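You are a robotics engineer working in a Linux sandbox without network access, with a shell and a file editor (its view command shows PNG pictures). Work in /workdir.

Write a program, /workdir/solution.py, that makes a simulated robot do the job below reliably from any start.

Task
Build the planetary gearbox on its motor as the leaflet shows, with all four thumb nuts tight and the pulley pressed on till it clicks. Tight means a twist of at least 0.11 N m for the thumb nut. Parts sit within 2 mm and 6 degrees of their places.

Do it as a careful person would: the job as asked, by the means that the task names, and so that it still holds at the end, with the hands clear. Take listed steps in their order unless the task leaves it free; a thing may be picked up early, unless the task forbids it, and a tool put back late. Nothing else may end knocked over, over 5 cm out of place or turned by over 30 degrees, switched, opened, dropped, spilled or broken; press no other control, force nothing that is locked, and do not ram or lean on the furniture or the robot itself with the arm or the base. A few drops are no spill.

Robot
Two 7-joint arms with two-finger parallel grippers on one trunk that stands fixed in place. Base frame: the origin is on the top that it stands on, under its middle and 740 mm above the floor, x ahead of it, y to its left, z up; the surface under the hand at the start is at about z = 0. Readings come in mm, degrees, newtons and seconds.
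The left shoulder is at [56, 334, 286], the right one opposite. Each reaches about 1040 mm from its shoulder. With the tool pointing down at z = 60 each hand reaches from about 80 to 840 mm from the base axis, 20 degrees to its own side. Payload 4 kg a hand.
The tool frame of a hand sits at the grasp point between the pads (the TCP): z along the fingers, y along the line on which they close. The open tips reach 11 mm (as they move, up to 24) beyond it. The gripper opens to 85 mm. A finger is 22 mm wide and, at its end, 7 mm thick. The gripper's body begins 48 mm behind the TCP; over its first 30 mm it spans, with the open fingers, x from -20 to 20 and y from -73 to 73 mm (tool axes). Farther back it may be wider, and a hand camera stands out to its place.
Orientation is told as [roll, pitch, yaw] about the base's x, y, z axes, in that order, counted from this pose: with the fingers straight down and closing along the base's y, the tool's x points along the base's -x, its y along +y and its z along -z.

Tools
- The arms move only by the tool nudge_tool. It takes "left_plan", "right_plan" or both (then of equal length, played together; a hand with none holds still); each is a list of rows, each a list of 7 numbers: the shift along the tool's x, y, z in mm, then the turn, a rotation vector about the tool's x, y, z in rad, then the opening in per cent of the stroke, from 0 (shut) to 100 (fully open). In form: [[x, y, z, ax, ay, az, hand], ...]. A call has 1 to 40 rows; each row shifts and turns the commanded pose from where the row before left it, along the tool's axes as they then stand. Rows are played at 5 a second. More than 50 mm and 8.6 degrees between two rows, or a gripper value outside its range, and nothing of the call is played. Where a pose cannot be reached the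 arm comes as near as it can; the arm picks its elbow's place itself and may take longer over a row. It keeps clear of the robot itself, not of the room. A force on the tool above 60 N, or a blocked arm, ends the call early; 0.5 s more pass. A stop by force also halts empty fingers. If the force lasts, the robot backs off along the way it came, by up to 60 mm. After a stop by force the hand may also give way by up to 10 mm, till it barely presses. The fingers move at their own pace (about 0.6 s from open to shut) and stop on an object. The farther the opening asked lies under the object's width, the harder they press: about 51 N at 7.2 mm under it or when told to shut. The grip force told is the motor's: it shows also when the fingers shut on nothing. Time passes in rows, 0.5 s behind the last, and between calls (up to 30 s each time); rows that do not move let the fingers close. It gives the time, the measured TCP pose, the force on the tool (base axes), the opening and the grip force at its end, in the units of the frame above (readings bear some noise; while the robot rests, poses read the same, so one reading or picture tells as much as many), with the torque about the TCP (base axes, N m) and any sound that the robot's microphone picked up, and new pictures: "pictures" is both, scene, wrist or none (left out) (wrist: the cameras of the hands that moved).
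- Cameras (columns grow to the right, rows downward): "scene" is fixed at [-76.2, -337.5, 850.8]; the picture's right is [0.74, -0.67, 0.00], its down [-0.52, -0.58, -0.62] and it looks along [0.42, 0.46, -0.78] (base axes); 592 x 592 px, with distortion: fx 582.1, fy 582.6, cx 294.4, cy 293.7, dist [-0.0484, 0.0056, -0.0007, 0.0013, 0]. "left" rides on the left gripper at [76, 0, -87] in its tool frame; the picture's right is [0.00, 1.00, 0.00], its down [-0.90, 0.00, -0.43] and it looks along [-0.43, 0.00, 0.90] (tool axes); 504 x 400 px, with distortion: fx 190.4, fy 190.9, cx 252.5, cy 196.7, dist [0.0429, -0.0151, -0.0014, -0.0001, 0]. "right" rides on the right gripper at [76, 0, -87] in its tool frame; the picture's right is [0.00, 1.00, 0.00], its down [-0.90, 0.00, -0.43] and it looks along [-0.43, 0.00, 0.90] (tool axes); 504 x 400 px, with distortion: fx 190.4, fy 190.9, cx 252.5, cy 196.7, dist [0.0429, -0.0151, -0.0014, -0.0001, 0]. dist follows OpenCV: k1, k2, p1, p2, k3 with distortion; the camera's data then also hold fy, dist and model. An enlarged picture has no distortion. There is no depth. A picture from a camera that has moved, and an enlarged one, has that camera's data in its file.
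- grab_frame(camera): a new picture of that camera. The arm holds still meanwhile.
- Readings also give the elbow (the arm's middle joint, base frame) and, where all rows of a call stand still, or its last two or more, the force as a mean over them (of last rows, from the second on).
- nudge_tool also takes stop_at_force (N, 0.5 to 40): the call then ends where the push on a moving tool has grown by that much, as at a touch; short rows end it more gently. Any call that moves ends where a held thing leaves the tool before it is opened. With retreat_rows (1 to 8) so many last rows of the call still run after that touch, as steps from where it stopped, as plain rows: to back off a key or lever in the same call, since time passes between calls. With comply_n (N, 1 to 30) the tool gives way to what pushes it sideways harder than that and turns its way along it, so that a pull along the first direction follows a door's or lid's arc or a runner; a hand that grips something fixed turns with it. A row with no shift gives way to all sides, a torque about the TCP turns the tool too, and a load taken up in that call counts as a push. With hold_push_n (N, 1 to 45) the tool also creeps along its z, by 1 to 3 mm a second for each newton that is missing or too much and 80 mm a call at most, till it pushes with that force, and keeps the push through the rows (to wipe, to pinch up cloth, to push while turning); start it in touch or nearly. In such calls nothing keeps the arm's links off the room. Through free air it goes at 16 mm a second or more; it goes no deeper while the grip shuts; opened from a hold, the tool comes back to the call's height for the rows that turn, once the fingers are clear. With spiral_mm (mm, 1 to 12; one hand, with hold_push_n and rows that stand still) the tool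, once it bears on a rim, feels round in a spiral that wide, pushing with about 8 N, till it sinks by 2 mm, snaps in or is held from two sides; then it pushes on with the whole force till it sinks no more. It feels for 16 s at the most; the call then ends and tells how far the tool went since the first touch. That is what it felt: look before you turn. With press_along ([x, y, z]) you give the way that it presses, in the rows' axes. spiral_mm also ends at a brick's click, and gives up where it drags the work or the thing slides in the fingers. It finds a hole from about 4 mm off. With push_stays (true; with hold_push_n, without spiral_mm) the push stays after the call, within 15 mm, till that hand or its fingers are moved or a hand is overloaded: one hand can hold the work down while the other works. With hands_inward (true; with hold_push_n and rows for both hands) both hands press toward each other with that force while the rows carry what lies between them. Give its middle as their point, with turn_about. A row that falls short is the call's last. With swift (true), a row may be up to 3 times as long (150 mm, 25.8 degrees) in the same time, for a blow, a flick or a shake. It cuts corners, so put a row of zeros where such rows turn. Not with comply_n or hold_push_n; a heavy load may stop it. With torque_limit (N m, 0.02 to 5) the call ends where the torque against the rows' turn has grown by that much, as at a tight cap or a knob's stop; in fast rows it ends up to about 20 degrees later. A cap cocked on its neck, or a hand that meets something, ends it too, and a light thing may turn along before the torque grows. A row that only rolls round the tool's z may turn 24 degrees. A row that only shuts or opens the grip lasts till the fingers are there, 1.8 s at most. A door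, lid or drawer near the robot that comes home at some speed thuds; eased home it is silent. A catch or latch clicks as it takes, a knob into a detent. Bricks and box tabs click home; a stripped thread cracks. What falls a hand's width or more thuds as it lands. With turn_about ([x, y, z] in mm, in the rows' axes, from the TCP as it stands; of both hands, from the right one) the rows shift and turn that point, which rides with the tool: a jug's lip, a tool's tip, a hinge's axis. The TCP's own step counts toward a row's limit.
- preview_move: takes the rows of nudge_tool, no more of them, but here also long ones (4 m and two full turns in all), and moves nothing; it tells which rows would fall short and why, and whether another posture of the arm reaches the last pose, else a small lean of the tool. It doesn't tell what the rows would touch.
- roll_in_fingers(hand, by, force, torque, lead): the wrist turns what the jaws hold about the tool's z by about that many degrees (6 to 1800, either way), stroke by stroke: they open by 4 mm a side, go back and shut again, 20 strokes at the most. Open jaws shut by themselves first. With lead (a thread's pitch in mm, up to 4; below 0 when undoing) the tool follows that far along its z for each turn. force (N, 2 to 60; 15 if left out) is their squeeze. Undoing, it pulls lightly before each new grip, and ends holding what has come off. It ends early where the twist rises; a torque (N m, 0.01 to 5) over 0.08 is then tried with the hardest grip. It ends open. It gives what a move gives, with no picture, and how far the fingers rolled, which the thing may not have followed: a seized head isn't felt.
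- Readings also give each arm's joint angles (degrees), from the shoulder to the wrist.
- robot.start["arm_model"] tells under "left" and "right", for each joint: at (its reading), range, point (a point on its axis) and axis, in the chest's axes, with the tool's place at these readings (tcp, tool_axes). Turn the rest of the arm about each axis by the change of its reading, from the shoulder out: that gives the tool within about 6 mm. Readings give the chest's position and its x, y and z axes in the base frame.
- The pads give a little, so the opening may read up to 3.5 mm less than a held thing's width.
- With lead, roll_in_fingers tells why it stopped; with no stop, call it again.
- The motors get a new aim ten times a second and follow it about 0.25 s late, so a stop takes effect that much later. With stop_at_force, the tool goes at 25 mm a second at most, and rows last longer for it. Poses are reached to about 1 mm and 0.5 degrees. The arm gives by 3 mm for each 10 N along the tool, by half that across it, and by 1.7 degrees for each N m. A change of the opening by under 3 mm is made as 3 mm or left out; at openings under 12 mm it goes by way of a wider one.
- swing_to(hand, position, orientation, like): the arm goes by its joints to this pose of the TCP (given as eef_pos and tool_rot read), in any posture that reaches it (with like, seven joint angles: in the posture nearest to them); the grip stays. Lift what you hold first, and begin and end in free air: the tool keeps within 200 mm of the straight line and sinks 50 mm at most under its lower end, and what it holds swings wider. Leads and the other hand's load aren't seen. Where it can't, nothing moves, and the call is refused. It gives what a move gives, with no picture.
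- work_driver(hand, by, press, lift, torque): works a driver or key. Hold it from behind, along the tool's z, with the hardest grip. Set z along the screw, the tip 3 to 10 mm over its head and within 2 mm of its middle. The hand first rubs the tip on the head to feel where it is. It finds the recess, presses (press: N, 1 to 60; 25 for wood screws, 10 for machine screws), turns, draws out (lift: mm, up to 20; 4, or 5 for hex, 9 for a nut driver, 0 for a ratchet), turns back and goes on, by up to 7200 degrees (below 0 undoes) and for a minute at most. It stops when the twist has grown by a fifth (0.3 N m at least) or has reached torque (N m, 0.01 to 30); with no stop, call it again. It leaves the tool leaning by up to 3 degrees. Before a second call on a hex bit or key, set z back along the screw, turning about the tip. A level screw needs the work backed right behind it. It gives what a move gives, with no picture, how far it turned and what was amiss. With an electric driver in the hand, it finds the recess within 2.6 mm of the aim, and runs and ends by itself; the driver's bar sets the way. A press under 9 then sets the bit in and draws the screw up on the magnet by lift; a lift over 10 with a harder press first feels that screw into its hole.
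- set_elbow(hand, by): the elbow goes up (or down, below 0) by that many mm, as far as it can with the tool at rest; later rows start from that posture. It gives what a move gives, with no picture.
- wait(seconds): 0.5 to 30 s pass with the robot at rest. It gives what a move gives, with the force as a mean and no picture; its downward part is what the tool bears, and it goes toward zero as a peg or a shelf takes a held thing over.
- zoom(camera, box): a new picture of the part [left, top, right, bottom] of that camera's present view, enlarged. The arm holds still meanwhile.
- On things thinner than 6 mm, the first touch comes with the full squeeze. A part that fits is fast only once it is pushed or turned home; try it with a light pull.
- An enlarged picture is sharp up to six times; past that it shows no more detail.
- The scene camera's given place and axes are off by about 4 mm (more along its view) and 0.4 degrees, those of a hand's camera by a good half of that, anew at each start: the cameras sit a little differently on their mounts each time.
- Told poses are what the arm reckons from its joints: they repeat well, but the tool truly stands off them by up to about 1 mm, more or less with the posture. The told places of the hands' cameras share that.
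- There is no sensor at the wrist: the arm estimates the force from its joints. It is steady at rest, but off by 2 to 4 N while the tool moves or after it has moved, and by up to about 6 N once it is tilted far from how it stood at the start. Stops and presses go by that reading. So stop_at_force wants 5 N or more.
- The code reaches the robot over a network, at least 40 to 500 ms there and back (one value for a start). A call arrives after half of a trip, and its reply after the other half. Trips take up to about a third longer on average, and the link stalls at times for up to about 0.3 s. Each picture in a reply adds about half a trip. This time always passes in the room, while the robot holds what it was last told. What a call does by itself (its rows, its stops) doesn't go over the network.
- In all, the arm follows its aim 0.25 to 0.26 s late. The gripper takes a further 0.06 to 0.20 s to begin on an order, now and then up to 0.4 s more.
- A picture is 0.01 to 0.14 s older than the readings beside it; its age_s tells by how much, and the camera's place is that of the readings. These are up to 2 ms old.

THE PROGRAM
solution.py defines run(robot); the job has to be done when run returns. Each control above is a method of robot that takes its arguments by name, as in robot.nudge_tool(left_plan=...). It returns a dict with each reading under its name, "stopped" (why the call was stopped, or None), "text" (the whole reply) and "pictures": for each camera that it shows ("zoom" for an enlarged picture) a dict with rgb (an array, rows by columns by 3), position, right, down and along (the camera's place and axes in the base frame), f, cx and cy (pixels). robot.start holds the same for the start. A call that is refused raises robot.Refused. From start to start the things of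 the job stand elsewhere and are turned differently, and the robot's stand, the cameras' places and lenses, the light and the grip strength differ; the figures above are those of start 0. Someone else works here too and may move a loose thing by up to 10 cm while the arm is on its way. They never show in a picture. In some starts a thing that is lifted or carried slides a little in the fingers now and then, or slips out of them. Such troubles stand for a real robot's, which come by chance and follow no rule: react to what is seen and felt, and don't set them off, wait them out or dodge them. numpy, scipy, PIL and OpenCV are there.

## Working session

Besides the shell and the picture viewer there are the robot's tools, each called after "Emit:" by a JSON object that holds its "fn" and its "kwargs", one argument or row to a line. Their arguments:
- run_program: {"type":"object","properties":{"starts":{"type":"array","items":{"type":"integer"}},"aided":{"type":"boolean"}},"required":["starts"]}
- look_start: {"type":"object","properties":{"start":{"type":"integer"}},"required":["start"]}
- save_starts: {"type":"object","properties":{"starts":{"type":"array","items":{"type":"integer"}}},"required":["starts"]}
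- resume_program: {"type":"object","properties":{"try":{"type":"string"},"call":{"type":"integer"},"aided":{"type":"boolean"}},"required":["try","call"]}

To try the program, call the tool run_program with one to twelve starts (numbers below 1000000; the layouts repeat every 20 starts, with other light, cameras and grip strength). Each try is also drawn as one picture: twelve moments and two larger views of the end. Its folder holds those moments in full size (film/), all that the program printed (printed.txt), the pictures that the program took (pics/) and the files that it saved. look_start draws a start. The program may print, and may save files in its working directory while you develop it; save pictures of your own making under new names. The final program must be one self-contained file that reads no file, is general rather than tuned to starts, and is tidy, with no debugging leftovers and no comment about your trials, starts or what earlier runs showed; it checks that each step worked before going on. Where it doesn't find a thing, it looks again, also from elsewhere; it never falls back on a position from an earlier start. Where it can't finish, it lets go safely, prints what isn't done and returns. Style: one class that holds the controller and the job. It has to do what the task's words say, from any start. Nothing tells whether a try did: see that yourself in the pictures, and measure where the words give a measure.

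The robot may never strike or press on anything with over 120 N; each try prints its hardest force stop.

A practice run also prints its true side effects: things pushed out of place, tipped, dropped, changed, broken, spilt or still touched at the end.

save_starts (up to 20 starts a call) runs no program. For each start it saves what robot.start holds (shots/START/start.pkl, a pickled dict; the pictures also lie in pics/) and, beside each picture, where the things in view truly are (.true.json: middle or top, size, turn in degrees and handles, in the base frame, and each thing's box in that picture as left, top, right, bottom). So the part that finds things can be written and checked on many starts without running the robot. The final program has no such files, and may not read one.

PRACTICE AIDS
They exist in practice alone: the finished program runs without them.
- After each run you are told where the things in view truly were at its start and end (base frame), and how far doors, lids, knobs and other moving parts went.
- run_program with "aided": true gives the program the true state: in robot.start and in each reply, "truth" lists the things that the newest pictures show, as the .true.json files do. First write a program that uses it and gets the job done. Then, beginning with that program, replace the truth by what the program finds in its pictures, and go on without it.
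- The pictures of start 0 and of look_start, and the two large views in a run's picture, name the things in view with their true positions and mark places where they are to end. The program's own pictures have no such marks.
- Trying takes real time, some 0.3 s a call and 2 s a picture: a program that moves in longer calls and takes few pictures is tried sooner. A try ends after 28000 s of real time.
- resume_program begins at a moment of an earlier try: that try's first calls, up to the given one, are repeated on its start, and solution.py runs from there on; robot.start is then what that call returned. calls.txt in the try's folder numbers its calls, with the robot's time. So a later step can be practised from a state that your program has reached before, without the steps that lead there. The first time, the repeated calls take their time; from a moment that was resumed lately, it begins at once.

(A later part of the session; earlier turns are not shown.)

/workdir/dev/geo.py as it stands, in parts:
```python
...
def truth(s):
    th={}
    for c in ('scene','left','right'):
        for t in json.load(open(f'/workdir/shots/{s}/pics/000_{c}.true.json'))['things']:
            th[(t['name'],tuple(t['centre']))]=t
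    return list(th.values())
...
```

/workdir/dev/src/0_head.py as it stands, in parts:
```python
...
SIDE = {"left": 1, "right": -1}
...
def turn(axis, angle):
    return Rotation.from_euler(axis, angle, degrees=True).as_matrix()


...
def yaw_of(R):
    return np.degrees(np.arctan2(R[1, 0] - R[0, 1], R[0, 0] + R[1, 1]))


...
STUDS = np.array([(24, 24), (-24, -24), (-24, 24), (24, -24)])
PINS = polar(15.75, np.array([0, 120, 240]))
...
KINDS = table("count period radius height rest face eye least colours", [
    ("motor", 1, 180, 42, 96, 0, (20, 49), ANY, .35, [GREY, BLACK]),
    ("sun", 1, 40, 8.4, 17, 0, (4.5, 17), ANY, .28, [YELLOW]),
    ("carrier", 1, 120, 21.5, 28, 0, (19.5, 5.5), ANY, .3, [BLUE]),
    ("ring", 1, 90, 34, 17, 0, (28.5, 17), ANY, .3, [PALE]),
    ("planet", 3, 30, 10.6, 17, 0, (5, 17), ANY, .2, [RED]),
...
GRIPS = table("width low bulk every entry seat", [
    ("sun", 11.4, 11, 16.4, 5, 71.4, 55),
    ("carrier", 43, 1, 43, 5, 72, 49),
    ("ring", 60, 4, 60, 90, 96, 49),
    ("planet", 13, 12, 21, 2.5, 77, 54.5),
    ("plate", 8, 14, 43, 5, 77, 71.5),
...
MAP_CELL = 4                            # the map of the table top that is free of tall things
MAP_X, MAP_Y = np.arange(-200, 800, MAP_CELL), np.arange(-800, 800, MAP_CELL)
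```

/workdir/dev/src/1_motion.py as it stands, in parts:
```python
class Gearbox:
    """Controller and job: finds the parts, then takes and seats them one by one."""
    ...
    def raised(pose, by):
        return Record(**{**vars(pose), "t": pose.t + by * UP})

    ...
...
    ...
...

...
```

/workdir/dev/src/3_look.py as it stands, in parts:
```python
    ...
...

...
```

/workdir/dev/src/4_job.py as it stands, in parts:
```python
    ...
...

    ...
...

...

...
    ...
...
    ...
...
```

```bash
    def hand_points(self, opening, width):
        """Points on the hand in the tool's frame, and how far each should keep from things."""
        half, tip = opening / 2, self.tip(width)
        boxes = [((-11, 11), (half, half + 6.5), (tip - 38, tip), 2.8, 0),
                 ((-7.5, 7.5), (half + 6.5, half + 13.2), (tip - 44, tip - 6), 3.8, 0),
                 ((-20, 20), (0, half + 31), (-60, tip - 44), 11, 2),
                 ((-20, 20), (0, 73), (-100, -60), 15, 4),
                 ((-54, 38), (0, 38), (-135, -82), 19, 4),
                 ((61, 105), (0, 22), (-121, -77), 15, 4),
                 ((-46, 80), (0, 46), (-172, -135), 25, 4),
                 ((-42, 42), (0, 42), (-350, -172), 30, 6)]
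        points = []
        for *spans, step, margin in boxes:
            grid = np.stack(np.meshgrid(*(np.linspace(a, b, 1 + int(np.ceil((b - a) / step))) for a, b in spans)), -1)
            grid = grid.reshape(-1, 3)
            on_edge = np.isclose(grid[:, :, None], spans).any(2).sum(1) >= 2
            points.append(np.c_[grid, np.full(len(grid), margin)][on_edge | (grid[:, 2] == spans[2][1])])
        points = np.concatenate(points)
        points = np.r_[points, points * [1, -1, 1, 1]]
        return points[:, :3], points[:, 3]

    def blocks(self, things):
        """Upright blocks that bound some things: middle, half sizes, radius, top and yaw."""
        return np.array([[*(thing.t + thing.R @ [x, y, 0])[:2], half_x, half_y, radius, thing.t[2] + top, yaw_of(thing.R)]
                         for thing in things for x, y, half_x, half_y, radius, top in self.models[thing.kind].blocks])

    def robot_blocks(self, hand):
        """The trunk, the arms' feet and the parked hand, each with a margin round it."""
        side = SIDE[hand]
        posts = [(0, 0, 46, 100), (45, 0, 27, 112), (-10, 0, 27, 140), (-35, 0, 22, 240), (-70, 0, 35, 900),
                 (60, 330 * side, 46, 330), (60, -330 * side, 46, 900), (170, -320 * side, 75, 900)]
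        return np.array([[x, y, 999, 999, r + 14, top + 14, 0] for x, y, r, top in posts])

    @staticmethod
    def distance(points, blocks):
        """Each point's distance from the nearest block."""
        dx, dy = points[:, :1] - blocks[:, 0], points[:, 1:2] - blocks[:, 1]
        cos, sin = polar(1, blocks[:, 6]).T
        level = np.maximum(np.maximum(abs(dx * cos + dy * sin) - blocks[:, 2], abs(dy * cos - dx * sin) - blocks[:, 3]),
                           np.hypot(dx, dy) - blocks[:, 4])
        return np.maximum(level, points[:, 2:] - blocks[:, 5]).min(1)

    def clearance(self, pose, hand_points, blocks):
        """The least room that the hand has at a pose, and on its way down there."""
        points, margins = hand_points
        points = points @ pose.R.T + pose.t
        near = blocks[np.linalg.norm(blocks[:, :2] - pose.t[:2], axis=1) - blocks[:, 4] < 120 + 5 * tilt_of(DOWN @ pose.R)]
        room = self.distance(points, near) if len(near) else np.full(len(points), 99.0)
        room = np.where(margins > 0, np.minimum(room, points[:, 2]), room)
        under = points[:, :2] - .5 * points[:, 2:] * self.motor.R[:2, 0]     # the leaflet leans back
        cells = np.clip(np.rint((under - [MAP_X[0], MAP_Y[0]]) / MAP_CELL).astype(int), 0, np.array(self.room.shape) - 1)
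        return (np.minimum(room, self.room[cells[:, 0], cells[:, 1]]) - margins).min()

    def strain(self, hand, pose):
        """How awkward the arm is at a pose and above it; infinite where it cannot get there."""
        worst = 0
        for lift in (0, 45, max(0, CRUISE - pose.t[2])):
            joints = self.joints(hand, self.raised(pose, lift))
            if joints is None or (abs(joints) > [120, 120, 1, 142, 100, 113, 160]).any() or joints[3] < 25 \
                    or joints[5] < 10:
                return np.inf
            worst = max(worst, (joints[6] / 130) ** 4 + (max(0, joints[3] - 132) / 10) ** 2
                        + (max(0, 70 - joints[3]) / 25) ** 2 + (max(0, joints[0] * -1 - 25) / 25) ** 2)
        return worst

    def cost(self, hand, pose, hand_points, blocks):
        strain = self.strain(hand, pose)
        if strain == np.inf:
            return strain
        return strain + 12 * np.exp(-max(self.clearance(pose, hand_points, blocks), -20) / 2)
E
cat > 3_look.py <<'E'

    # ------------------------------------------------------------------ looking

    @staticmethod
    def camera_pose(picture):
        axes = np.c_[picture["right"], picture["down"], picture["along"]]
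        return Record(R=Rotation.from_matrix(axes).as_matrix(), t=np.array(picture["position"], float))

    def zoom(self, hand, box):
        self.reply = self.robot.zoom(camera=hand, box=[int(round(side)) for side in box])
        picture = self.reply["pictures"]["zoom"]
        told = self.camera_pose(picture)
        view = self.make_view(picture["rgb"], told.R, told.t, picture["f"], (picture["cx"], picture["cy"]))
        view.told = told
        return self.mount(view, self.camera[hand].error)

    @staticmethod
    def mount(view, error):
        """Corrects a view for how its camera sits off the told place."""
        view.t = view.told.t + view.told.R @ error[:3]
        view.R = view.told.R @ Rotation.from_rotvec(error[3:]).as_matrix()
        return view

    def look(self, hand, point, radius):
        """An enlarged picture of what lies within a radius of a point."""
        camera = self.onto(self.tool(hand), self.camera[hand])
        half = camera.f * radius / max(50, (point - camera.t) @ camera.R[:, 2])
        half = np.clip(half, 33, 195) * np.array([504 / 396, 1])
        middle = np.clip(self.project(camera, point), half, camera.size - half)
        return self.zoom(hand, [*(middle - half), *(middle + half)])

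    def assembly(self, hand):
        motor = self.motor_for.get(hand, self.motor)
        return [motor] + [self.onto(motor, part) for part in self.built]

    def take_stock(self, hand, views, low, high, scale):
        """Renews the list of loose parts from pictures of the table between two corners."""
        plan = self.from_above(views, low, high, scale)
        known = self.fingers(hand) + (self.assembly(hand) if self.motor else [])
        found = self.detect(plan, known)
        shown = plan.open.copy()
        for thing in known:
            shown &= ~self.silhouette(plan, thing)
        for thing in list(self.loose):
            twins = [new for new in found if new.kind == thing.kind and np.linalg.norm(new.t - thing.t) < 15]
            body = self.silhouette(plan, thing)
            well_seen = body.any() and shown[body].mean() > .9 and not body[[0, -1]].any() and not body[:, [0, -1]].any()
            if twins and not well_seen:
                found = [new for new in found if new is not twins[0]]
            elif twins or well_seen and scale < 1:
                self.loose = [other for other in self.loose if other is not thing]
        self.loose += found
        return plan

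    def survey(self, hand, x, y):
        """Looks over the table from high up; also maps where nothing tall stands."""
        if not self.swing(hand, Record(R=self.pointing(0), t=np.array([x, y, 380.0]))):
            return
        views = [self.zoom(hand, box) for box in
                 ([248, 0, 456, 163], [52, 0, 260, 163], [248, 135, 416, 267], [92, 135, 260, 267])]
        plan = self.take_stock(hand, views, (x - 350, y - 450), (x + 280, y + 450), 1)
        pixels = self.project(plan, np.stack(np.meshgrid(MAP_X, MAP_Y, 0, indexing="ij"), -1)[:, :, 0])
        self.open_map |= cv2.remap(plan.open.astype(np.uint8), pixels.astype(np.float32), None, cv2.INTER_NEAREST) > 0
        free = self.open_map | (MAP_X < 170)[:, None]
        self.room = MAP_CELL * (ndimage.distance_transform_edt(free) - ndimage.distance_transform_edt(~free))

    def scan(self, hand, point, radius=130):
        """Takes stock of the parts round a point that the camera overlooks."""
        view = self.look(hand, np.r_[point[:2], 0], radius)
        self.take_stock(hand, [view], point[:2] - 1.3 * radius, point[:2] + 1.3 * radius, .6)

    def find_motor(self):
        """Surveys the table with both hands and sets the motor's frame, its x away from the robot."""
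        hands = sorted(SIDE, key=lambda hand: SIDE[hand] * self.tool(hand).t[1])
        for hand in hands:
            self.rise(hand, 390)
        for x, y in ((280, 220), (340, 150), (230, 150)):
            for hand in hands:
                self.survey(hand, x, y * SIDE[hand])
            if all(sum(thing.kind == name for thing in self.loose) >= kind.count for name, kind in KINDS.items()):
                break
        for hand in hands:
            self.park(hand)
        motors = [thing for thing in self.loose if thing.kind == "motor"]
        if not motors:
            raise RuntimeError("the motor is nowhere to be seen")
        self.motor = max(motors, key=lambda thing: thing.merit)
        self.motor.R = turn("z", wrap(yaw_of(self.motor.R), 180))
        self.loose = [thing for thing in self.loose if thing.kind != "motor"]
        self.fixed = [Record(kind="stand", R=np.eye(3), t=thing.t * [1, 1, 0])
                      for thing in self.loose if thing.kind == "bearing"]

    def calibrate(self, hand):
        """Looks at the motor from several sides and solves for its place and the camera's mount."""
        outward = np.degrees(np.arctan2(self.motor.t[1] - 330 * SIDE[hand], self.motor.t[0] - 60))
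        motor, views = Record(kind="motor", R=self.motor.R, t=self.motor.t), []
        for side, height in ((-130, CRUISE), (-45, 145), (45, CRUISE), (130, 145)):
            pose = Record(R=self.pointing(outward + side), t=np.r_[motor.t[:2] - polar(12, outward + side), height])
            if self.travel(hand, pose) and (height == CRUISE or self.move(hand, pose)):
                view = self.look(hand, motor.t + 55 * UP, 58)
                view.others = self.fingers(hand)
                view.motor = self.refine(view, self.search(view, motor, view.others, 15), view.others, rise=3)
                views.append(view)
        views = [view for view in views if view.motor.score > .25]
        if len(views) < 3:
            raise RuntimeError("the motor cannot be made out from nearby")
        motor.t = np.mean([view.motor.t for view in views], 0) * [1, 1, 0]
        solved, sigma = np.zeros(10), np.array([20, 20, .3, .1, 3, 3, 3, .005, .005, .005])
        for i, reach in enumerate((3, 3, 8, 6, 4, 3, 3, 2, 2)):
            rows = []
            for view in views:
                points, offsets, weights, slopes = self.match_edges(view, view.motor if i < 2 else motor, view.others, reach)
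                if i < 2:
                    here = self.within(view.motor, Record(R=np.eye(3), t=points)).t @ motor.R.T + motor.t
                    offsets, points = offsets + ((points - here) * slopes).sum(1), here
                rows.append(np.c_[slopes, np.cross(points - motor.t, slopes)[:, 2], -slopes @ view.told.R,
                                  -np.cross(points - view.t, slopes) @ view.told.R, offsets, weights])
            rows = np.concatenate(rows)
            step = self.solve(rows[:, :10], rows[:, 10], rows[:, 11], 99 if i < 2 else reach, solved, sigma)
            solved += step
            motor.t, motor.R = motor.t + step[:3], turn("z", np.degrees(step[3])) @ motor.R
            for view in views:
                before = Record(R=view.R, t=view.t)
                self.mount(view, solved[4:])
                view.motor = self.onto(view, self.within(before, view.motor))
        self.camera[hand].error, self.motor_for[hand] = solved[4:], motor
        return views

    def check(self, hand, part, reach):
        """Takes a close look at a loose part; tells whether it stands about where it was thought to."""
        kind, others = KINDS[part.kind], self.fingers(hand)
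        view = self.look(hand, part.t + kind.height / 2 * UP, kind.radius + reach + 12)
        fit = self.locate(view, part, others, reach)
        tinted = self.tinted(self.tones(view.rgb) - self.table_tone(view.rgb), part.kind).astype(np.float32)
        self.note("check", part.kind, fit.t, yaw_of(fit.R), fit.score, self.sample(view, tinted, fit, *kind.face).mean())
        if fit.score < .25 or self.sample(view, tinted, fit, *kind.face).mean() < .3:
            return False
        part.t = fit.t
        part.R = turn("z", yaw_of(part.R) + wrap(yaw_of(fit.R) - yaw_of(part.R), kind.period or 360))
        return True

    def check_hold(self, hand):
        """Measures how the part sits in the fingers; tells whether it is still there."""
        tool, others = self.tool(hand), self.fingers(hand)
        part = self.onto(tool, self.held)
        kind = KINDS[part.kind]
        view = self.look(hand, part.t + kind.height / 4 * UP, max(kind.radius + 12, 48))
        fit = self.refine(view, self.search(view, part, others, 3), others, shift=2, rise=.4, lean=2, spin=5)
        free = self.refine(view, fit, others, shift=5, rise=5, lean=5, spin=5)
        motor = self.refine(view, self.motor_for[hand], others + [fit] + self.assembly(hand)[1:], shift=1, rise=.2, spin=.5, reaches=(4, 3, 2))
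        self.note("hold", part.kind, "moved", (fit.t - part.t) @ tool.R, "tilt", tilt_of(fit.R), "spin", yaw_of(fit.R @ part.R.T), fit.score,
                  "| free", (free.t - fit.t) @ tool.R, tilt_of(free.R), free.score, "| motor", motor.t - self.motor_for[hand].t, motor.score)
        self.held = self.within(tool, fit)
        return fit.score > .2

    def inspect(self, hand, goal):
        """Where a part that should sit at a goal on the motor truly is, in the motor's frame."""
        motor, kind = self.motor_for[hand], KINDS[goal.kind]
        others, part = self.fingers(hand) + self.assembly(hand), self.onto(motor, goal)
        self.view = view = self.look(hand, part.t + 8 * UP, 40)
        spins = np.arange(-kind.period / 2, kind.period / 2, 5) if 0 < kind.period < 90 else (0,)
        found = self.search(view, part, others, 6, spins)
        ray = found.t + kind.face[1] * UP - view.t
        found.t = found.t + ray * ((part.t - found.t)[:2] @ ray[:2]) / (ray[:2] @ ray[:2] + 20)
        return self.within(motor, self.refine(view, found, others, shift=.5, rise=2, lean=1.5))

    def tooth_phase(self, view, ring):
        """The direction of one of the ring gear's teeth, from the stripes that they make."""
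        angles = np.arange(0, 360, 1.0)
        circle = np.c_[polar(24.8, angles), np.full(360, 16.5)] + ring.t
        pixels = self.project(view, circle).astype(np.float32)
        shade = cv2.remap(self.tones(view.rgb)[..., 2], pixels[None, :, 0], pixels[None, :, 1], cv2.INTER_LINEAR)[0]
        stripes = np.clip(shade - ndimage.uniform_filter1d(shade, 11, mode="wrap"), -.2, .2)
        wave = (stripes * np.exp(33j * np.radians(angles))).mean()
        self.note("ring teeth", np.degrees(np.angle(wave)) / 33, abs(wave))
        return np.degrees(np.angle(wave)) / 33
E
cat > 4_job.py <<'E'

    # ------------------------------------------------------------------ planning grips

    def grip_pose(self, part, heading, tilt=0, offset=0):
        """The tool's pose that holds a part. A tilted hand takes it low, by its widest."""
        grip, R = GRIPS[part.kind], self.pointing(heading, tilt)
        width, low = self.grip_size(part.kind, tilt)
        along = offset - 11 * np.clip(tilt / 35, -1, 1)
        low += (11 - abs(along)) * np.sin(np.radians(abs(tilt)))
        return Record(R=R, t=part.t + low * UP - R @ [along, 0, self.tip(width)])

    @staticmethod
    def grip_size(name, tilt):
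        grip = GRIPS[name]
        return (grip.bulk, 1.5) if tilt and name != "plate" else (grip.width, grip.low)

    def surroundings(self, hand, without=None):
        things = [thing for thing in self.loose if thing is not without] + self.fixed + self.assembly(hand)
        return np.r_[self.blocks(things), self.robot_blocks(hand)]

    def seat_costs(self, hand, goal, offset):
        """The cost of letting go of a part at its goal, for the tool's headings in steps of 2.5 degrees."""
        goal, grip = self.onto(self.assembly(hand)[0], goal), GRIPS[goal.kind]
        points, blocks = self.hand_points(grip.width + 3, grip.width), self.blocks(self.assembly(hand))
        if goal.kind in ("planet", "bearing", "nut"):
            goal = self.raised(goal, 4)
        return np.array([self.cost(hand, self.grip_pose(goal, yaw_of(goal.R) + 2.5 * i, 0, offset), points, blocks)
                         for i in range(144)])

    def plan_grip(self, part, goal, hands, barred):
        """The best way to take a part: straight, so that it can be seated, or else tilted."""
        grip, period = GRIPS[part.kind], KINDS[part.kind].period or 2.5
        plans = []
        for hand in hands:
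            blocks = self.surroundings(hand, part)
            points = self.hand_points(grip.width + 10, grip.width)
            for offset in (-2, 2) if part.kind == "planet" else (0,):
                seats = self.seat_costs(hand, goal, offset)
                for turned in np.arange(0, 360, grip.every):
                    options = np.rint((turned + np.arange(0, 360, period)) / 2.5).astype(int) % 144
                    cost = self.cost(hand, self.grip_pose(part, yaw_of(part.R) + turned, 0, offset), points, blocks)
                    plans.append(Record(hand=hand, turned=turned, tilt=0, offset=offset,
                                        cost=cost + seats[options].min() + (hand != self.working)))
        plans = [plan for plan in plans if (plan.hand, plan.turned // 30, plan.tilt) not in barred]
        if min(plan.cost for plan in plans) > 12:
            for hand in hands:
                blocks, width = self.surroundings(hand, part), self.grip_size(part.kind, 1)[0]
                points = self.hand_points(width + 10, width)
                for tilt in (-42, -35, -28, -21, -14, -7, 7, 14, 21, 28, 35, 42):
                    for turned in np.arange(0, 360, max(grip.every, 15)):
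                        if (hand, turned // 30, tilt) not in barred:
                            cost = self.cost(hand, self.grip_pose(part, yaw_of(part.R) + turned, tilt), points, blocks)
                            plans.append(Record(hand=hand, turned=turned, tilt=tilt, offset=0,
                                                cost=cost + 11 + abs(tilt) / 14))
        return min(plans, key=lambda plan: plan.cost)

    def plan_rest(self, hand):
        """The tool's pose that sets the held part down where a straight hand can take it again."""
        name, blocks = self.held.kind, self.surroundings(hand)
        spots = np.array([(x, y, 0.0) for x in range(160, 460, 15) for y in range(-330, 331, 15)])
        room = np.minimum(self.distance(spots, blocks), self.room[(spots[:, 0].astype(int) - MAP_X[0]) // MAP_CELL,
                                                                  (spots[:, 1].astype(int) - MAP_Y[0]) // MAP_CELL])
        from_feet = np.hypot(spots[:, 0] - 60, abs(spots[:, 1]) - 330)
        merit = np.minimum(room - KINDS[name].radius, 55) - np.maximum(0, 290 - from_feet) \
            - np.maximum(0, 210 - np.hypot(*spots.T[:2])) - np.linalg.norm(spots - self.aim[hand].t * [1, 1, 0], axis=1) / 25
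        width = self.reply[hand + "_width"]
        points, best = self.hand_points(width + 10, width), (np.inf, None)
        for spot in spots[np.argsort(-merit)[:40:5]]:
            for yaw in range(0, 360, 15):
                pose = self.carrying(Record(R=turn("z", yaw), t=spot))
                cost = self.cost(hand, pose, points, blocks)
                if cost < best[0] - .5:
                    best = cost, pose
        return best[1]

    def carrying(self, pose):
        """The tool's pose that brings the held part to a pose."""
        R = pose.R @ self.held.R.T
        return Record(R=R, t=pose.t - R @ self.held.t)

    # ------------------------------------------------------------------ taking parts

    def choose(self, name):
        """The likeliest loose part of a kind; looks over the table again if none is known."""
        for x, y in ((280, 220), (340, 150), (230, 150), (None, None)):
            parts = sorted((thing for thing in self.loose if thing.kind == name), key=lambda thing: -thing.merit)
            if parts:
                left = KINDS[name].count - sum(part.kind == name for part in self.built)
                return min(parts[:left], key=lambda part: self.strain(self.working or "left", self.grip_pose(part, 0)))
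            if x is None:
                raise RuntimeError(f"no {name} is to be seen")
            for hand in SIDE:
                if self.working:
                    self.park(self.working)
                self.survey(hand, x, y * SIDE[hand])
                self.park(hand)

    def take(self, part, plan):
        """Takes a part as planned and lifts it; tells whether it is in the hand."""
        hand, kind = plan.hand, KINDS[part.kind]
        width = self.grip_size(part.kind, plan.tilt)[0]

        def pose():
            return self.grip_pose(part, yaw_of(part.R) + plan.turned, plan.tilt, plan.offset)

        if not self.travel(hand, pose()):
            return None
        self.grip(hand, max(width + 10, 50))
        if not self.check(hand, part, 12):
            self.scan(hand, part.t)
            return False
        self.opening[hand] = width + 10
        if not self.move(hand, self.raised(pose(), kind.height + 14)):
            return None
        if not self.check(hand, part, 4):
            self.rise(hand)
            self.scan(hand, part.t)
            return False
        self.move(hand, self.raised(pose(), kind.height + 4))
        arrived = self.move(hand, pose(), step=4, stop_at_force=10)
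        self.note("take", part.kind, "off", (self.tool(hand).t - pose().t) @ pose().R)
        if not arrived and self.tool(hand).t[2] - pose().t[2] > 1.5:
            self.rise(hand)
            self.scan(hand, part.t)
            return None
        held = self.grip(hand, width - 7)
        self.note("grip", held, self.reply[hand + "_grip_force"])
        if not width - 4 < held < width + 2:
            self.grip(hand, width + 10)
            self.rise(hand)
            self.scan(hand, part.t)
            return False
        self.held = self.within(self.tool(hand), part)
        self.held.t = self.held.t * [1, 0, 1]
        self.loose = [thing for thing in self.loose if thing is not part]
        self.move(hand, self.raised(self.aim[hand], 20), step=5)
        return True

    def set_down(self, hand):
        """Stands the held part on a free place of the table."""
        pose = self.plan_rest(hand)
        self.travel(hand, pose)
        self.move(hand, self.raised(pose, 12))
        self.move(hand, self.raised(pose, -.5), step=2, stop_at_force=7)
        part = self.onto(self.tool(hand), self.held)
        self.grip(hand, self.reply[hand + "_width"] + 12)
        self.held = None
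        self.loose.append(Record(kind=part.kind, R=turn("z", yaw_of(part.R)), t=part.t * [1, 1, 0], merit=1))
        self.move(hand, self.raised(self.aim[hand], 30), step=8)

    def fetch(self, goal):
        """Gets a part for a goal into a straight hand, and returns that hand."""
        barred = set()
        for _ in range(12):
            part = self.choose(goal.kind)
            plan = self.plan_grip(part, goal, SIDE, barred)
            self.note("plan", part.kind, part.t, plan)
            if plan.cost > 200:
                break
            taken = self.take(part, plan)
            if taken is None:
                barred.add((plan.hand, plan.turned // 30, plan.tilt))
            elif taken and plan.tilt:
                self.set_down(plan.hand)
                barred = set()
            elif taken:
                return plan
        raise RuntimeError(f"the {goal.kind} cannot be taken")

    # ------------------------------------------------------------------ seating parts

    def depth(self, hand):
        """How high the held part's underside is above the motor's."""
        return (self.onto(self.tool(hand), self.held).t - self.motor_for[hand].t)[2]

    def line_up(self, hand, place, height):
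        """Lowers the held part to a height over its place, making up for how the arm lags its aim."""
        for above in (4, 2, 0):
            want = self.carrying(Record(R=place.R, t=np.r_[place.t[:2], self.motor_for[hand].t[2] + height + above]))
            tool, aim = self.tool(hand), self.aim[hand]
            self.move(hand, Record(R=want.R @ tool.R.T @ aim.R, t=want.t + aim.t - tool.t), stop_at_force=12)
            self.note("   line", self.tool(hand).t - want.t, np.degrees(Rotation.from_matrix(self.tool(hand).R @ want.R.T).as_rotvec()))

    def lower(self, hand, height, force=14):
        """Lowers the held part till it is at a height or meets something; tells how far it is short."""
        self.move(hand, self.raised(self.aim[hand], height - self.depth(hand)), step=2.5, stop_at_force=force)
        self.note("   lower", self.depth(hand), self.reply[hand + "_contact_force"], self.reply["stopped"])
        return self.depth(hand) - height

    def bring(self, plan, goal):
        """Carries the held part over its goal and lines it up just above; returns its place there."""
        hand, grip, period = plan.hand, GRIPS[goal.kind], KINDS[goal.kind].period or 2.5
        place = self.onto(self.motor_for[hand], goal)
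        turns = np.arange(0, 360, period)
        seats = self.seat_costs(hand, goal, plan.offset)
        best = turns[seats[np.rint((plan.turned + turns) / 2.5).astype(int) % 144].argmin()]
        place.R = turn("z", best) @ place.R
        over = self.carrying(self.raised(place, grip.entry + 9 - goal.t[2]))
        self.note("seat cost", seats[int(round((plan.turned + best) / 2.5)) % 144], "heading", yaw_of(over.R @ DOWN) + 180)
        self.travel(hand, over)
        self.move(hand, self.raised(over, 30))
        self.move(hand, over, step=5, stop_at_force=12)
        self.check_hold(hand)
        self.line_up(hand, place, grip.entry + 1)
        return place

    def let_go(self, hand, by):
        width = GRIPS[self.held.kind].width
        self.grip(hand, width + by)
        self.held = None
        self.move(hand, self.raised(self.aim[hand], 135 - self.aim[hand].t[2]), step=5, stop_at_force=15)

    def add(self, name, at=(0, 0), yaw=0):
        grip = GRIPS[name]
        goal = Record(kind=name, R=turn("z", yaw), t=np.r_[at, grip.seat])
        plan = self.fetch(goal)
        hand = plan.hand
        place = self.bring(plan, goal)
        short = self.lower(hand, grip.seat - .3)
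        if short > 2.5:
            self.stay(hand, 2, hold_push_n=12, spiral_mm=3)
            self.note("   spiral", self.depth(hand), self.reply["text"][:300])
        self.let_go(hand, 3 if name == "planet" else 6)
        self.grip(hand, 70)
        part = self.inspect(hand, goal)
        self.note("inspect", name, part.t - goal.t, tilt_of(part.R), yaw_of(part.R), part.score)
        self.built.append(part)
        return part

    def build(self):
        self.find_motor()
        for hand in SIDE:
            self.calibrate(hand)
        sun = self.add("sun")
        carrier = self.add("carrier")
        ring = self.add("ring")
        motor = self.motor_for[self.working]
        phase = self.tooth_phase(self.view, self.onto(motor, ring)) - yaw_of(motor.R)
        for k in range(3):
            angle = yaw_of(carrier.R) + 120 * k
            self.add("planet", carrier.t[:2] + polar(15.75, angle), angle + ((phase - angle) * 33 + 180) / 12)
        self.add("plate", carrier.t[:2], yaw_of(carrier.R))
        self.add("cover")
        self.add("bearing")


def run(robot):
    Gearbox(robot).build()
E
cat > ../debug.py <<'E'


# ---- development wrapper (not part of the final program)
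import pickle, traceback, time, os, base64, zlib
np.set_printoptions(precision=2, suppress=True, linewidth=250)
TRUE={'sun gear':'sun','planet carrier':'carrier','ring gear':'ring','planet gear':'planet','output plate':'plate','gearbox cover':'cover','output bearing':'bearing','thumb nut':'nut','belt pulley':'pulley'}
class Spy:
    def __init__(s, robot, log):
        s.r=robot; s.log=log; s.n=0; s.Refused=robot.Refused; s.start=robot.start
    def __getattr__(s, name):
        f=getattr(s.r,name)
        def call(**k):
            try: o=f(**k)
            except s.Refused as e:
                s.log.write(f'      REFUSED {name} {str(e)[:400]}\n'); raise
            s.n+=1
            h=k.get('hand') or k.get('camera') or ('left' if 'left_plan' in k else 'right')
            opts={a:b for a,b in k.items() if a not in('left_plan','right_plan','hand','camera','position','orientation','like','box')}
            if h+'_eef_pos' in o:
                s.log.write(f"      #{s.n} t{o['t']:.0f} {name[:5]} {h[0]} {o[h+'_eef_pos']} {o[h+'_tool_rot']} F{o[h+'_contact_force']} w{o[h+'_width']}/{o[h+'_grip_force']:.0f} J{np.round(o[h+'_joint angles']).astype(int).tolist()} {opts or ''} {o['stopped'] or ''} {o.get('sound') or ''}\n")
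            s.text.write(f'#{s.n} {name} {k}\n{o.get("text")}\n')
            s.log.flush()
            return o
        return call
class Debug(Gearbox):
    def __init__(s, robot):
        s.log=open('log.txt','w'); spy=Spy(robot,s.log); spy.text=open('text.txt','w'); s.pics=0; s.lastview=None
        if STATE:
            st=pickle.loads(zlib.decompress(base64.b64decode(STATE))); spy.n=st.pop('n')
            s.robot,s.reply=spy,robot.start
            s.models={name: s.make_model(b) for name,b in SHAPES.items()}
            s.__dict__.update(st)
        else: super().__init__(spy)
    def note(s,*w):
        s.log.write(' '.join(f'{x:.2f}' if isinstance(x,(float,np.floating)) else str(x) for x in w)+'\n'); s.log.flush()
    def save(s,tag=''):
        st={k:v for k,v in s.__dict__.items() if k not in('robot','reply','models','log','lastview','view')}; st['n']=s.robot.n
        pickle.dump(st,open(f'state_{s.robot.n}.pkl','wb')); s.note('== state',s.robot.n,tag)
    def zoom(s,hand,box):
        v=super().zoom(hand,box); s.pics+=1; v.n=s.robot.n; v.im=None; s.lastview=v
        pickle.dump(dict(rgb=v.rgb,R=v.R,t=v.t,f=v.f,centre=v.centre,told=v.told,tool=s.tool(hand),fingers=s.fingers(hand),held=s.held,truth=s.reply.get('truth'),motor=s.motor_for.get(hand),built=s.built),open(f'v{v.n:03d}.pkl','wb'))
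        cv2.imwrite(f'v{v.n:03d}.jpg',v.rgb[:,:,::-1])
        return v
    def refine(s,view,thing,others=(),**k):
        fit=super().refine(view,thing,others,**k)
        if hasattr(view,'n'):
            if view.im is None: view.im={}
            view.im[fit.kind]=s.edges(view,fit,others)[1]
            im=(255*(view.rgb[:,:,::-1]/255.)**.7).astype(np.uint8).copy()
            for px in view.im.values():
                for u in px: cv2.circle(im,tuple(np.rint(u).astype(int)),0,(255,255,0),-1)
            cv2.putText(im,f'{view.n} '+' '.join(view.im),(4,16),0,.5,(255,255,255),1)
            cv2.imwrite(f'v{view.n:03d}.jpg',im,[cv2.IMWRITE_JPEG_QUALITY,92])
        return fit
    def true(s,kind,t):
        c=[x for x in s.reply.get('truth') or [] if TRUE.get(x['name'])==kind]
        if c:
            x=min(c,key=lambda x:np.linalg.norm(np.array(x['centre'][:2])-t[:2])); s.note('      true',kind,x['centre'],'yaw',x['yaw'],'tilt',x['tilt'],x['foot_top_z'])
    def calibrate(s,hand):
        vs=super().calibrate(hand); e=s.camera[hand].error; m=s.motor_for[hand]
        s.note('cal',hand,e[:3],np.degrees(e[3:]),'motor',m.t,yaw_of(m.R),'res',[((f:=s.refine(v,m,v.others)).t-m.t).round(2).tolist()+[round(float(f.score),2)] for v in vs])
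    def find_motor(s):
        super().find_motor(); s.note('found',' '.join(f'{t.kind}{t.t[:2].round().astype(int).tolist()}{t.merit:.2f}' for t in s.loose))
    def check(s,hand,part,reach):
        o=super().check(hand,part,reach); s.true(part.kind,part.t); return o
    def inspect(s,hand,goal,*a,**k):
        o=super().inspect(hand,goal,*a,**k); s.true(goal.kind,s.onto(s.motor_for[hand],goal).t); return o
    def add(s,name,*a,**k):
        s.save(name); return super().add(name,*a,**k)
STATE=None
def run(robot):
    g=Debug(robot)
    try: main(g)
    except Exception: g.note(traceback.format_exc()); print(traceback.format_exc()[-600:])
    g.save('end')
def main(g): g.build()
E
cat > ../mk.py <<'E'
"""mk.py final | debug [extra.py] [state.pkl]"""
import sys,glob,base64,zlib
s=''.join(open(f).read() for f in sorted(glob.glob('/workdir/dev/src/*.py')))
if sys.argv[1]!='final':
    s+=open('/workdir/dev/debug.py').read()
    for a in sys.argv[2:]:
        s+=f"\nSTATE={base64.b64encode(zlib.compress(open(a,'rb').read()))!r}\n" if a.endswith('.pkl') else open(a).read()
compile(s,'solution.py','exec'); open('/workdir/solution.py','w').write(s); print(len(s.splitlines()),'lines')
E
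cd ..; python mk.py debug; python - <<'E'
import pickle
s=pickle.load(open('/workdir/shots/0/start.pkl','rb')); print(s.keys()); print({k:(v['at'],v['range']) for k,v in enumerate(s['arm_model']['left']['joints'])} if 'joints' in s['arm_model']['left'] else s['arm_model']['left'])
E
```

```text
1121 lines
dict_keys(['stopped', 'text', 't', 'left_eef_pos', 'left_tool_rot', 'left_contact_force', 'left_wrist_torque', 'left_width', 'left_grip_force', 'left_joint angles', 'left_elbow', 'right_eef_pos', 'right_tool_rot', 'right_contact_force', 'right_wrist_torque', 'right_width', 'right_grip_force', 'right_joint angles', 'right_elbow', 'chest position', 'chest axes', 'pictures', 'arm_model'])
{'at': [-47.19, 23.82, -74.0, 84.89, 22.87, 88.28, 153.86], 'range': [[-175.0, 175.0], [-126.0, 126.0], [-175.0, 175.0], [2.0, 145.0], [-175.0, 175.0], [-117.0, 117.0], [-175.0, 175.0]], 'point': [[60.0, 330.0, -128.3], [56.1, 333.7, 0.0], [109.1, 400.3, 192.5], [164.3, 457.4, 387.4], [348.9, 360.3, 383.8], [443.9, 313.6, 380.7], [443.9, 313.4, 213.2]], 'axis': [[0.0, 0.0, -1.0], [-0.7336, 0.6795, 0.0], [0.2745, 0.2963, 0.9148], [0.3954, 0.8324, -0.3883], [0.8975, -0.44, -0.0294], [0.4402, 0.8979, 0.0003], [0.0007, 0.0, -1.0]], 'slides': [False, False, False, False, False, False, False], 'tcp': [444.0, 313.4, 71.2], 'tool_axes': [[-1.0, -0.0004, -0.0007], [-0.0004, 1.0, -0.0001], [0.0007, 0.0, -1.0]]}
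```

Emit:
{"fn": "run_program", "kwargs": {
  "starts": [1],
  "aided": true
}}

```text
start 1: the program ran to its end; ended at 14 s after 4 calls; force stops 0; side effects: none; picture: runs/008_start1/film.png
truly, at the start (base frame, mm): sun gear middle [447.0, 148.0, 9.0], turned -102.0 degrees; planet carrier middle [207.0, -130.0, 14.0], turned -170.0 degrees; ring gear middle [154.0, -16.0, 9.0], turned -40.0 degrees; planet gear middle [376.0, 209.0, 9.0], turned 125.0 degrees; planet gear middle [416.0, 15.0, 9.0], turned -21.0 degrees; planet gear middle [317.0, 272.0, 9.0], turned -164.0 degrees; output plate middle [346.0, 105.0, 17.0], turned -82.0 degrees; gearbox cover middle [323.0, -326.0, 12.0], turned 126.0 degrees; output bearing middle [310.0, -115.0, 15.0], turned -90.0 degrees; thumb nut middle [438.0, -194.0, 7.0], turned 96.0 degrees; thumb nut middle [433.0, -118.0, 7.0], turned 144.0 degrees; thumb nut middle [379.0, -51.0, 7.0], turned -158.0 degrees; thumb nut middle [257.0, -62.0, 7.0], turned -29.0 degrees; belt pulley middle [316.0, 182.0, 9.0], turned 118.0 degrees; leaflet middle [587.0, -19.0, 133.0], turned -89.0 degrees
truly, at the end (base frame, mm): sun gear middle [447.0, 148.0, 9.0], turned -102.0 degrees; planet carrier middle [207.0, -130.0, 14.0], turned -170.0 degrees; ring gear middle [154.0, -16.0, 9.0], turned -40.0 degrees; planet gear middle [376.0, 209.0, 9.0], turned 125.0 degrees; planet gear middle [416.0, 15.0, 9.0], turned -21.0 degrees; planet gear middle [317.0, 272.0, 9.0], turned -164.0 degrees; output plate middle [346.0, 105.0, 17.0], turned -82.0 degrees; gearbox cover middle [323.0, -326.0, 12.0], turned 126.0 degrees; output bearing middle [310.0, -115.0, 15.0], turned -90.0 degrees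; thumb nut middle [438.0, -194.0, 7.0], turned 96.0 degrees; thumb nut middle [433.0, -118.0, 7.0], turned 144.0 degrees; thumb nut middle [379.0, -51.0, 7.0], turned -158.0 degrees; thumb nut middle [257.0, -62.0, 7.0], turned -29.0 degrees; belt pulley middle [316.0, 182.0, 9.0], turned 118.0 degrees; leaflet middle [587.0, -19.0, 133.0], turned -89.0 degrees
tion.py", line 1086, in zoom
    pickle.dump(dict(rgb=v.rgb,R=v.R,t=v.t,f=v.f,centre=v.centre,told=v.told,tool=s.tool(hand),fingers=s.fingers(hand),held=s.held,truth=s.reply.get('truth'),motor=s.motor_for.get(hand),built=s.built),open(f'v{v.n:03d}.pkl','wb'))
                                                                                  ~~~~~~^^^^^^
  File "solution.py", line 203, in tool
    return Record(R=turn("xyz", self.reply[hand + "_tool_rot"]) @ DOWN, t=np.array(self.reply[hand + "_eef_pos"]))
                                ~~~~~~~~~~^^^^^^^^^^^^^^^^^^^^
KeyError: 'right_tool_rot'
```

```bash
cd /workdir/dev; python - <<'E'
s=open('src/3_look.py').read()
s=s.replace('''        self.reply = self.robot.zoom(camera=hand, box=[int(round(side)) for side in box])
        picture = self.reply["pictures"]["zoom"]
''','''        picture = self.robot.zoom(camera=hand, box=[int(round(side)) for side in box])["pictures"]["zoom"]
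''')
open('src/3_look.py','w').write(s)
s=open('debug.py').read()
s=s.replace("            s.n+=1\n","            s.n+=1\n            if 'truth' in o and name=='zoom': s.truth=o['truth']\n").replace("s.n=0; s.Refused","s.n=0; s.truth=None; s.Refused").replace("s.reply.get('truth')","s.robot.truth")
open('debug.py','w').write(s)
E
python mk.py debug; wc -l src/*; cat > t10.py <<'E'
# offline planner test on the true layouts
import glob,time,sys
exec(''.join(open(f).read() for f in sorted(glob.glob('/workdir/dev/src/*.py'))))
import pickle
from geo import truth
np.set_printoptions(precision=0,suppress=True,linewidth=200)
NAME={'sun gear':'sun','planet carrier':'carrier','ring gear':'ring','planet gear':'planet','output plate':'plate','gearbox cover':'cover','output bearing':'bearing','thumb nut':'nut','belt pulley':'pulley'}
def world(s):
    g=Gearbox(Record(start=pickle.load(open(f'/workdir/shots/{s}/start.pkl','rb')))); T=truth(s)
    b=[t for t in T if t['name']=='output bearing'][0]; y=b['yaw']+90
    g.motor=Record(kind='motor',R=turn('z',y),t=np.r_[b['centre'][:2],0]+turn('z',y)@[10,120,0])
    g.loose=[Record(kind=NAME[t['name']],R=turn('z',t['yaw']+90*(NAME[t['name']] in('carrier','plate'))),t=np.r_[t['centre'][:2],KINDS[NAME[t['name']]].rest],merit=1) for t in T if t['name'] in NAME]
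    g.fixed=[Record(kind='stand',R=np.eye(3),t=np.r_[b['centre'][:2],0])]
    L=[t for t in T if t['name']=='leaflet'][0]; X,Y=np.meshgrid(MAP_X,MAP_Y,indexing='ij'); d=np.dstack([X-L['centre'][0],Y-L['centre'][1]])@turn('z',L['yaw']+90)[:2,:2]
    free=(~((d[...,0]>-96)&(abs(d[...,1])<215))&(X<520))|(X<170)
    g.room=MAP_CELL*(ndimage.distance_transform_edt(free)-ndimage.distance_transform_edt(~free))
    return g
if __name__=='__main__':
  for s in map(int,sys.argv[1:]):
    g=world(s); out=[]; t0=time.time()
    for name,at,yaw in [('sun',(0,0),0),('carrier',(0,0),0),('ring',(0,0),0)]+[('planet',p,7*i) for i,p in enumerate(PINS)]+[('plate',(0,0),0),('cover',(0,0),0),('bearing',(0,0),0)]+[('nut',p,0) for p in STUDS]+[('pulley',(0,0),0)]:
        goal=Record(kind=name,R=turn('z',yaw),t=np.r_[at,GRIPS[name].seat])
        if any(t.kind==name for t in g.loose):
            part=g.choose(name); p=g.plan_grip(part,goal,SIDE,set()); g.working=p.hand
            out.append(f"{name[:4]}{p.hand[0]}{p.cost:.0f}"+(f"/t{p.tilt}{part.t[:2]}" if p.tilt else ''))
            g.loose=[t for t in g.loose if t is not part]
        g.built.append(goal)
    print(s,round(time.time()-t0),' '.join(out))
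E
python t10.py 0 1 2 4 5 7 11 12 14 16 18
```

```text
1121 lines
  148 src/0_head.py
  218 src/1_motion.py
  255 src/2_vision.py
  175 src/3_look.py
  248 src/4_job.py
 1044 total
0 4 sunr3 carrl13/t-21[219. 263.] ringl9 planl12/t-7[299. 356.] planl13/t-28[157. 220.] planr4 platr0 cover0 bearr12/t-7[310. -65.] nutr0 nutr0 nutl2 nutr12/t-7[ 291. -254.] pullr3
1 4 sunl2 carrl11 ringl12/t-7[154. -16.] planl5 planl3 planl3 platl0 cover12/t-7[ 323. -326.] bearl12/t-7[ 310. -115.] nutl0 nutl0 nutl2 nutl1 pulll4
2 4 sunl2 carrl11 ringl9 planl5 planl3 planl14/t-35[178. 309.] platl0 covel1 bearl12/t-7[ 310. -115.] nutl0 nutl0 nutr12/t-7[ 287. -259.] nutr0 pullr5
4 4 sunl14/t-35[144. 290.] carrr12/t7[126. 154.] ringl12/t-7[309. 252.] planl5 planl4 planl13/t-21[233. 298.] platl0 covel0 bearl12/t-7[260. -65.] nutl0 nutl0 nutl1 nutl1 pulll4
5 4 sunl2 carrl11 ringl13/t-21[222. 228.] planl5 planl4 planr5 platr0 cover0 bearl12/t-7[ 310. -115.] nutl0 nutl6 nutl2 nutl2 pulll3
7 4 sunl2 carrl11 ringr12/t-7[231. 168.] planr5 planl4 planl3 platl0 cover14/t-35[ 160. -274.] bearr12/t-7[ 310. -165.] nutr0 nutr0 nutr2 nutl1 pullr4
11 4 sunr2 carrr12 ringl10 planl14/t-35[161. 353.] planr13/t-28[109. 216.] planl12/t-7[299. 363.] platl0 covel0 bearl12/t-7[260. -65.] nutl0 nutl0 nutl1 nutr1 pulll13/t-21[249. 294.]
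12 4 sunl2 carrl13/t-28[174. 266.] ringl9 planl5 planl3 planl12/t-14[235. 224.] platl1 covel1 bearl12/t7[ 260. -165.] nutl0 nutl0 nutl0 nutr13/t-21[ 228. -259.] pullr10
14 4 sunr13/t-28[ 142. -233.] carrl12 ringl9 planl5 planl3 planr22/t-42[94. 26.] platr0 cover0 bearl12/t7[ 260. -165.] nutl0 nutl0 nutl2 nutl17/t-42[ 88. -40.] pulll3
16 4 sunl2 carrl11 ringl13/t-21[221. 409.] planl5 planl3 planr7 platr1 cover0 bearl12/t-7[138. -18.] nutl0 nutl0 nutl8 nutl13/t-28[195. 281.] pulll3
18 4 sunl13/t-28[152. 216.] carrl11 ringl13/t-21[225. 216.] planl5 planl3 planl3 platr12/t-7[97. 82.] cover0 bearl12/t7[ 260. -165.] nutl0 nutl0 nutl2 pullr11
```

```bash
cd /workdir/dev; python - <<'E'
s=open('src/1_motion.py').read()
s=s.replace('''    def distance(points, blocks):
        """Each point's distance from the nearest block."""''','''    def distance(points, blocks, stretch=1):
        """Each point's distance from the nearest block, with heights stretched."""''')
s=s.replace("np.maximum(level, points[:, 2:] - blocks[:, 5]).min(1)","np.maximum(level, stretch * (points[:, 2:] - blocks[:, 5])).min(1)")
s=s.replace("room = self.distance(points, near) if len(near) else np.full(len(points), 99.0)","stretch = np.where(margins > 0, 1, 6)[:, None]                      # finger tips may come low\n        room = self.distance(points, near, stretch) if len(near) else np.full(len(points), 99.0)")
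open('src/1_motion.py','w').write(s)
s=open('src/4_job.py').read()
s=s.replace("goal = self.raised(goal, 4)","goal = self.raised(goal, 5)")
a=s.index('    def plan_grip'); b=s.index('    def plan_rest')
s=s[:a]+'''    def plan_grip(self, part, goal, barred):
        """The best way to take a part: so that it can be seated directly, or else just to move it."""
        grip, period = GRIPS[part.kind], KINDS[part.kind].period or 2.5
        offsets = (-2, 2) if part.kind == "planet" else (0,)
        seats = {(hand, offset): self.seat_costs(hand, goal, offset) for hand in SIDE for offset in offsets}
        easiest = min(costs.min() for costs in seats.values())
        plans = []

        def consider(hand, tilt, offset, every, direct):
            blocks, width = self.surroundings(hand, part), self.grip_size(part.kind, tilt)[0]
            points = self.hand_points(width + 10, width)
            for turned in np.arange(0, 360, every):
                if (hand, turned // 30, tilt) not in barred:
                    pose = self.grip_pose(part, yaw_of(part.R) + turned, tilt, offset)
                    ways = np.rint((turned + np.arange(0, 360, period)) / 2.5).astype(int) % 144
                    extra = seats[hand, offset][ways].min() - easiest if direct else 5 + abs(tilt) / 14
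                    plans.append(Record(hand=hand, turned=turned, tilt=tilt, offset=offset, direct=direct,
                                        cost=self.cost(hand, pose, points, blocks) + extra + (hand != self.working) / 2))

        for hand, offset in seats:
            consider(hand, 0, offset, grip.every, True)
        if min((plan.cost for plan in plans), default=np.inf) > 5.5:
            for hand in SIDE:
                for tilt in range(-42, 43, 7):
                    consider(hand, tilt, 0, max(grip.every, 15), False)
        return min(plans, key=lambda plan: plan.cost)

'''+s[b:]
s=s.replace("self.plan_grip(part, goal, SIDE, barred)","self.plan_grip(part, goal, barred)").replace("elif taken and plan.tilt:","elif taken and not plan.direct:")
open('src/4_job.py','w').write(s)
s=open('t10.py').read()
s=s.replace("goal,SIDE,set()","goal,set()").replace("if p.tilt else","if not p.direct else")
open('t10.py','w').write(s)
E
python t10.py 0 1 2 4 5 7 11 12 14 16 18; python mk.py debug
```

```text
0 4 sunr1 carrl7/t-21[219. 263.] ringl2 planl6/t-7[299. 356.] planl7/t-28[157. 220.] planr1 platr0 cover0 bearr0 nutr0 nutr0 nutl2 nutr6/t-7[ 291. -254.] pullr0
1 4 sunl1 carrl3 ringl6/t-7[154. -16.] planl0 planl0 planl1 platl0 cover6/t-7[ 323. -326.] bearr0 nutr0 nutr0 nutr0 nutr2 pullr0
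2 4 sunl1 carrl3 ringl2 planl0 planl0 planl8/t-35[178. 309.] platl0 covel1 bearl0 nutl0 nutl0 nutr6/t-7[ 287. -259.] nutr0 pullr1
4 4 sunl9/t-35[144. 290.] carrr4 ringl6/t-7[309. 252.] planl0 planr1 planl7/t-21[233. 298.] platl0 covel0 bearl0 nutl0 nutl0 nutl1 nutl0 pulll0
5 4 sunl1 carrl3 ringl7/t-21[222. 228.] planl0 planl1 planr2 platr0 cover0 bearr0 nutr0 nutl1 nutl6 nutl1 pulll0
7 3 sunl1 carrl3 ringl6/t-14[231. 168.] planl0 planl0 planl1 platl0 cover8/t-35[ 160. -274.] bearr0 nutr0 nutr0 nutr2 nutl1 pullr1
11 4 sunr1 carrr4 ringl2 planl8/t-35[161. 353.] planl8/t-35[109. 216.] planl6/t-7[299. 363.] platl0 covel0 bearl0 nutl0 nutl0 nutr1 nutr0 pulll7/t-21[249. 294.]
12 4 sunl1 carrl7/t-28[174. 266.] ringl2 planl0 planl0 planl6/t-14[235. 224.] platl0 covel0 bearl0 nutl0 nutl0 nutl0 nutr7/t-21[ 228. -259.] pullr6/t-7[188.  -1.]
14 5 sunr8/t-28[ 142. -233.] carrl3 ringl2 planl0 planl0 planl17/t-42[94. 26.] platl0 cover1 bearl1 nutl0 nutl0 nutl1 nutl11/t-42[ 88. -40.] pulll0
16 4 sunl1 carrl3 ringl7/t-21[221. 409.] planl0 planl0 planr3 platr1 cover0 bearr6/t-7[138. -18.] nutr0 nutl8/t-28[195. 281.] nutl0 nutl7/t-14[  86. -198.] pulll0
18 4 sunl8/t-28[152. 216.] carrl3 ringl7/t-21[225. 216.] planl0 planl0 planl0 platr6/t-7[97. 82.] cover0 bearl1 nutl0 nutl0 nutl2 pulll6/t7[137. -39.]
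1122 lines
```

Emit:
{"fn": "run_program", "kwargs": {
  "starts": [1],
  "aided": true
}}

```text
start 1: the program ran to its end; ended at 577 s after 280 calls; force stops 0; side effects: none; picture: runs/009_start1/film.png
truly, at the start (base frame, mm): sun gear middle [447.0, 148.0, 9.0], turned -102.0 degrees; planet carrier middle [207.0, -130.0, 14.0], turned -170.0 degrees; ring gear middle [154.0, -16.0, 9.0], turned -40.0 degrees; planet gear middle [376.0, 209.0, 9.0], turned 125.0 degrees; planet gear middle [416.0, 15.0, 9.0], turned -21.0 degrees; planet gear middle [317.0, 272.0, 9.0], turned -164.0 degrees; output plate middle [346.0, 105.0, 17.0], turned -82.0 degrees; gearbox cover middle [323.0, -326.0, 12.0], turned 126.0 degrees; output bearing middle [310.0, -115.0, 15.0], turned -90.0 degrees; thumb nut middle [438.0, -194.0, 7.0], turned 96.0 degrees; thumb nut middle [433.0, -118.0, 7.0], turned 144.0 degrees; thumb nut middle [379.0, -51.0, 7.0], turned -158.0 degrees; thumb nut middle [257.0, -62.0, 7.0], turned -29.0 degrees; belt pulley middle [316.0, 182.0, 9.0], turned 118.0 degrees; leaflet middle [587.0, -19.0, 133.0], turned -89.0 degrees
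truly, at the end (base frame, mm): sun gear middle [320.0, 10.0, 65.0], turned -79.0 degrees; planet carrier middle [320.0, 10.0, 64.0], turned 151.0 degrees; ring gear middle [320.0, 10.0, 59.0], turned -89.0 degrees; planet gear middle [336.0, 10.0, 65.0], turned 165.0 degrees; planet gear middle [312.0, 23.0, 65.0], turned -43.0 degrees; planet gear middle [312.0, -4.0, 65.0], turned 74.0 degrees; output plate middle [320.0, 10.0, 90.0], turned -89.0 degrees; gearbox cover middle [320.0, 10.0, 79.0], turned -180.0 degrees; output bearing middle [320.0, 10.0, 106.0], turned -122.0 degrees; thumb nut middle [438.0, -194.0, 7.0], turned 96.0 degrees; thumb nut middle [433.0, -118.0, 7.0], turned 144.0 degrees; thumb nut middle [379.0, -51.0, 7.0], turned -158.0 degrees; thumb nut middle [257.0, -62.0, 7.0], turned -29.0 degrees; belt pulley middle [316.0, 182.0, 9.0], turned 118.0 degrees; leaflet middle [587.0, -19.0, 133.0], turned -89.0 degrees
```

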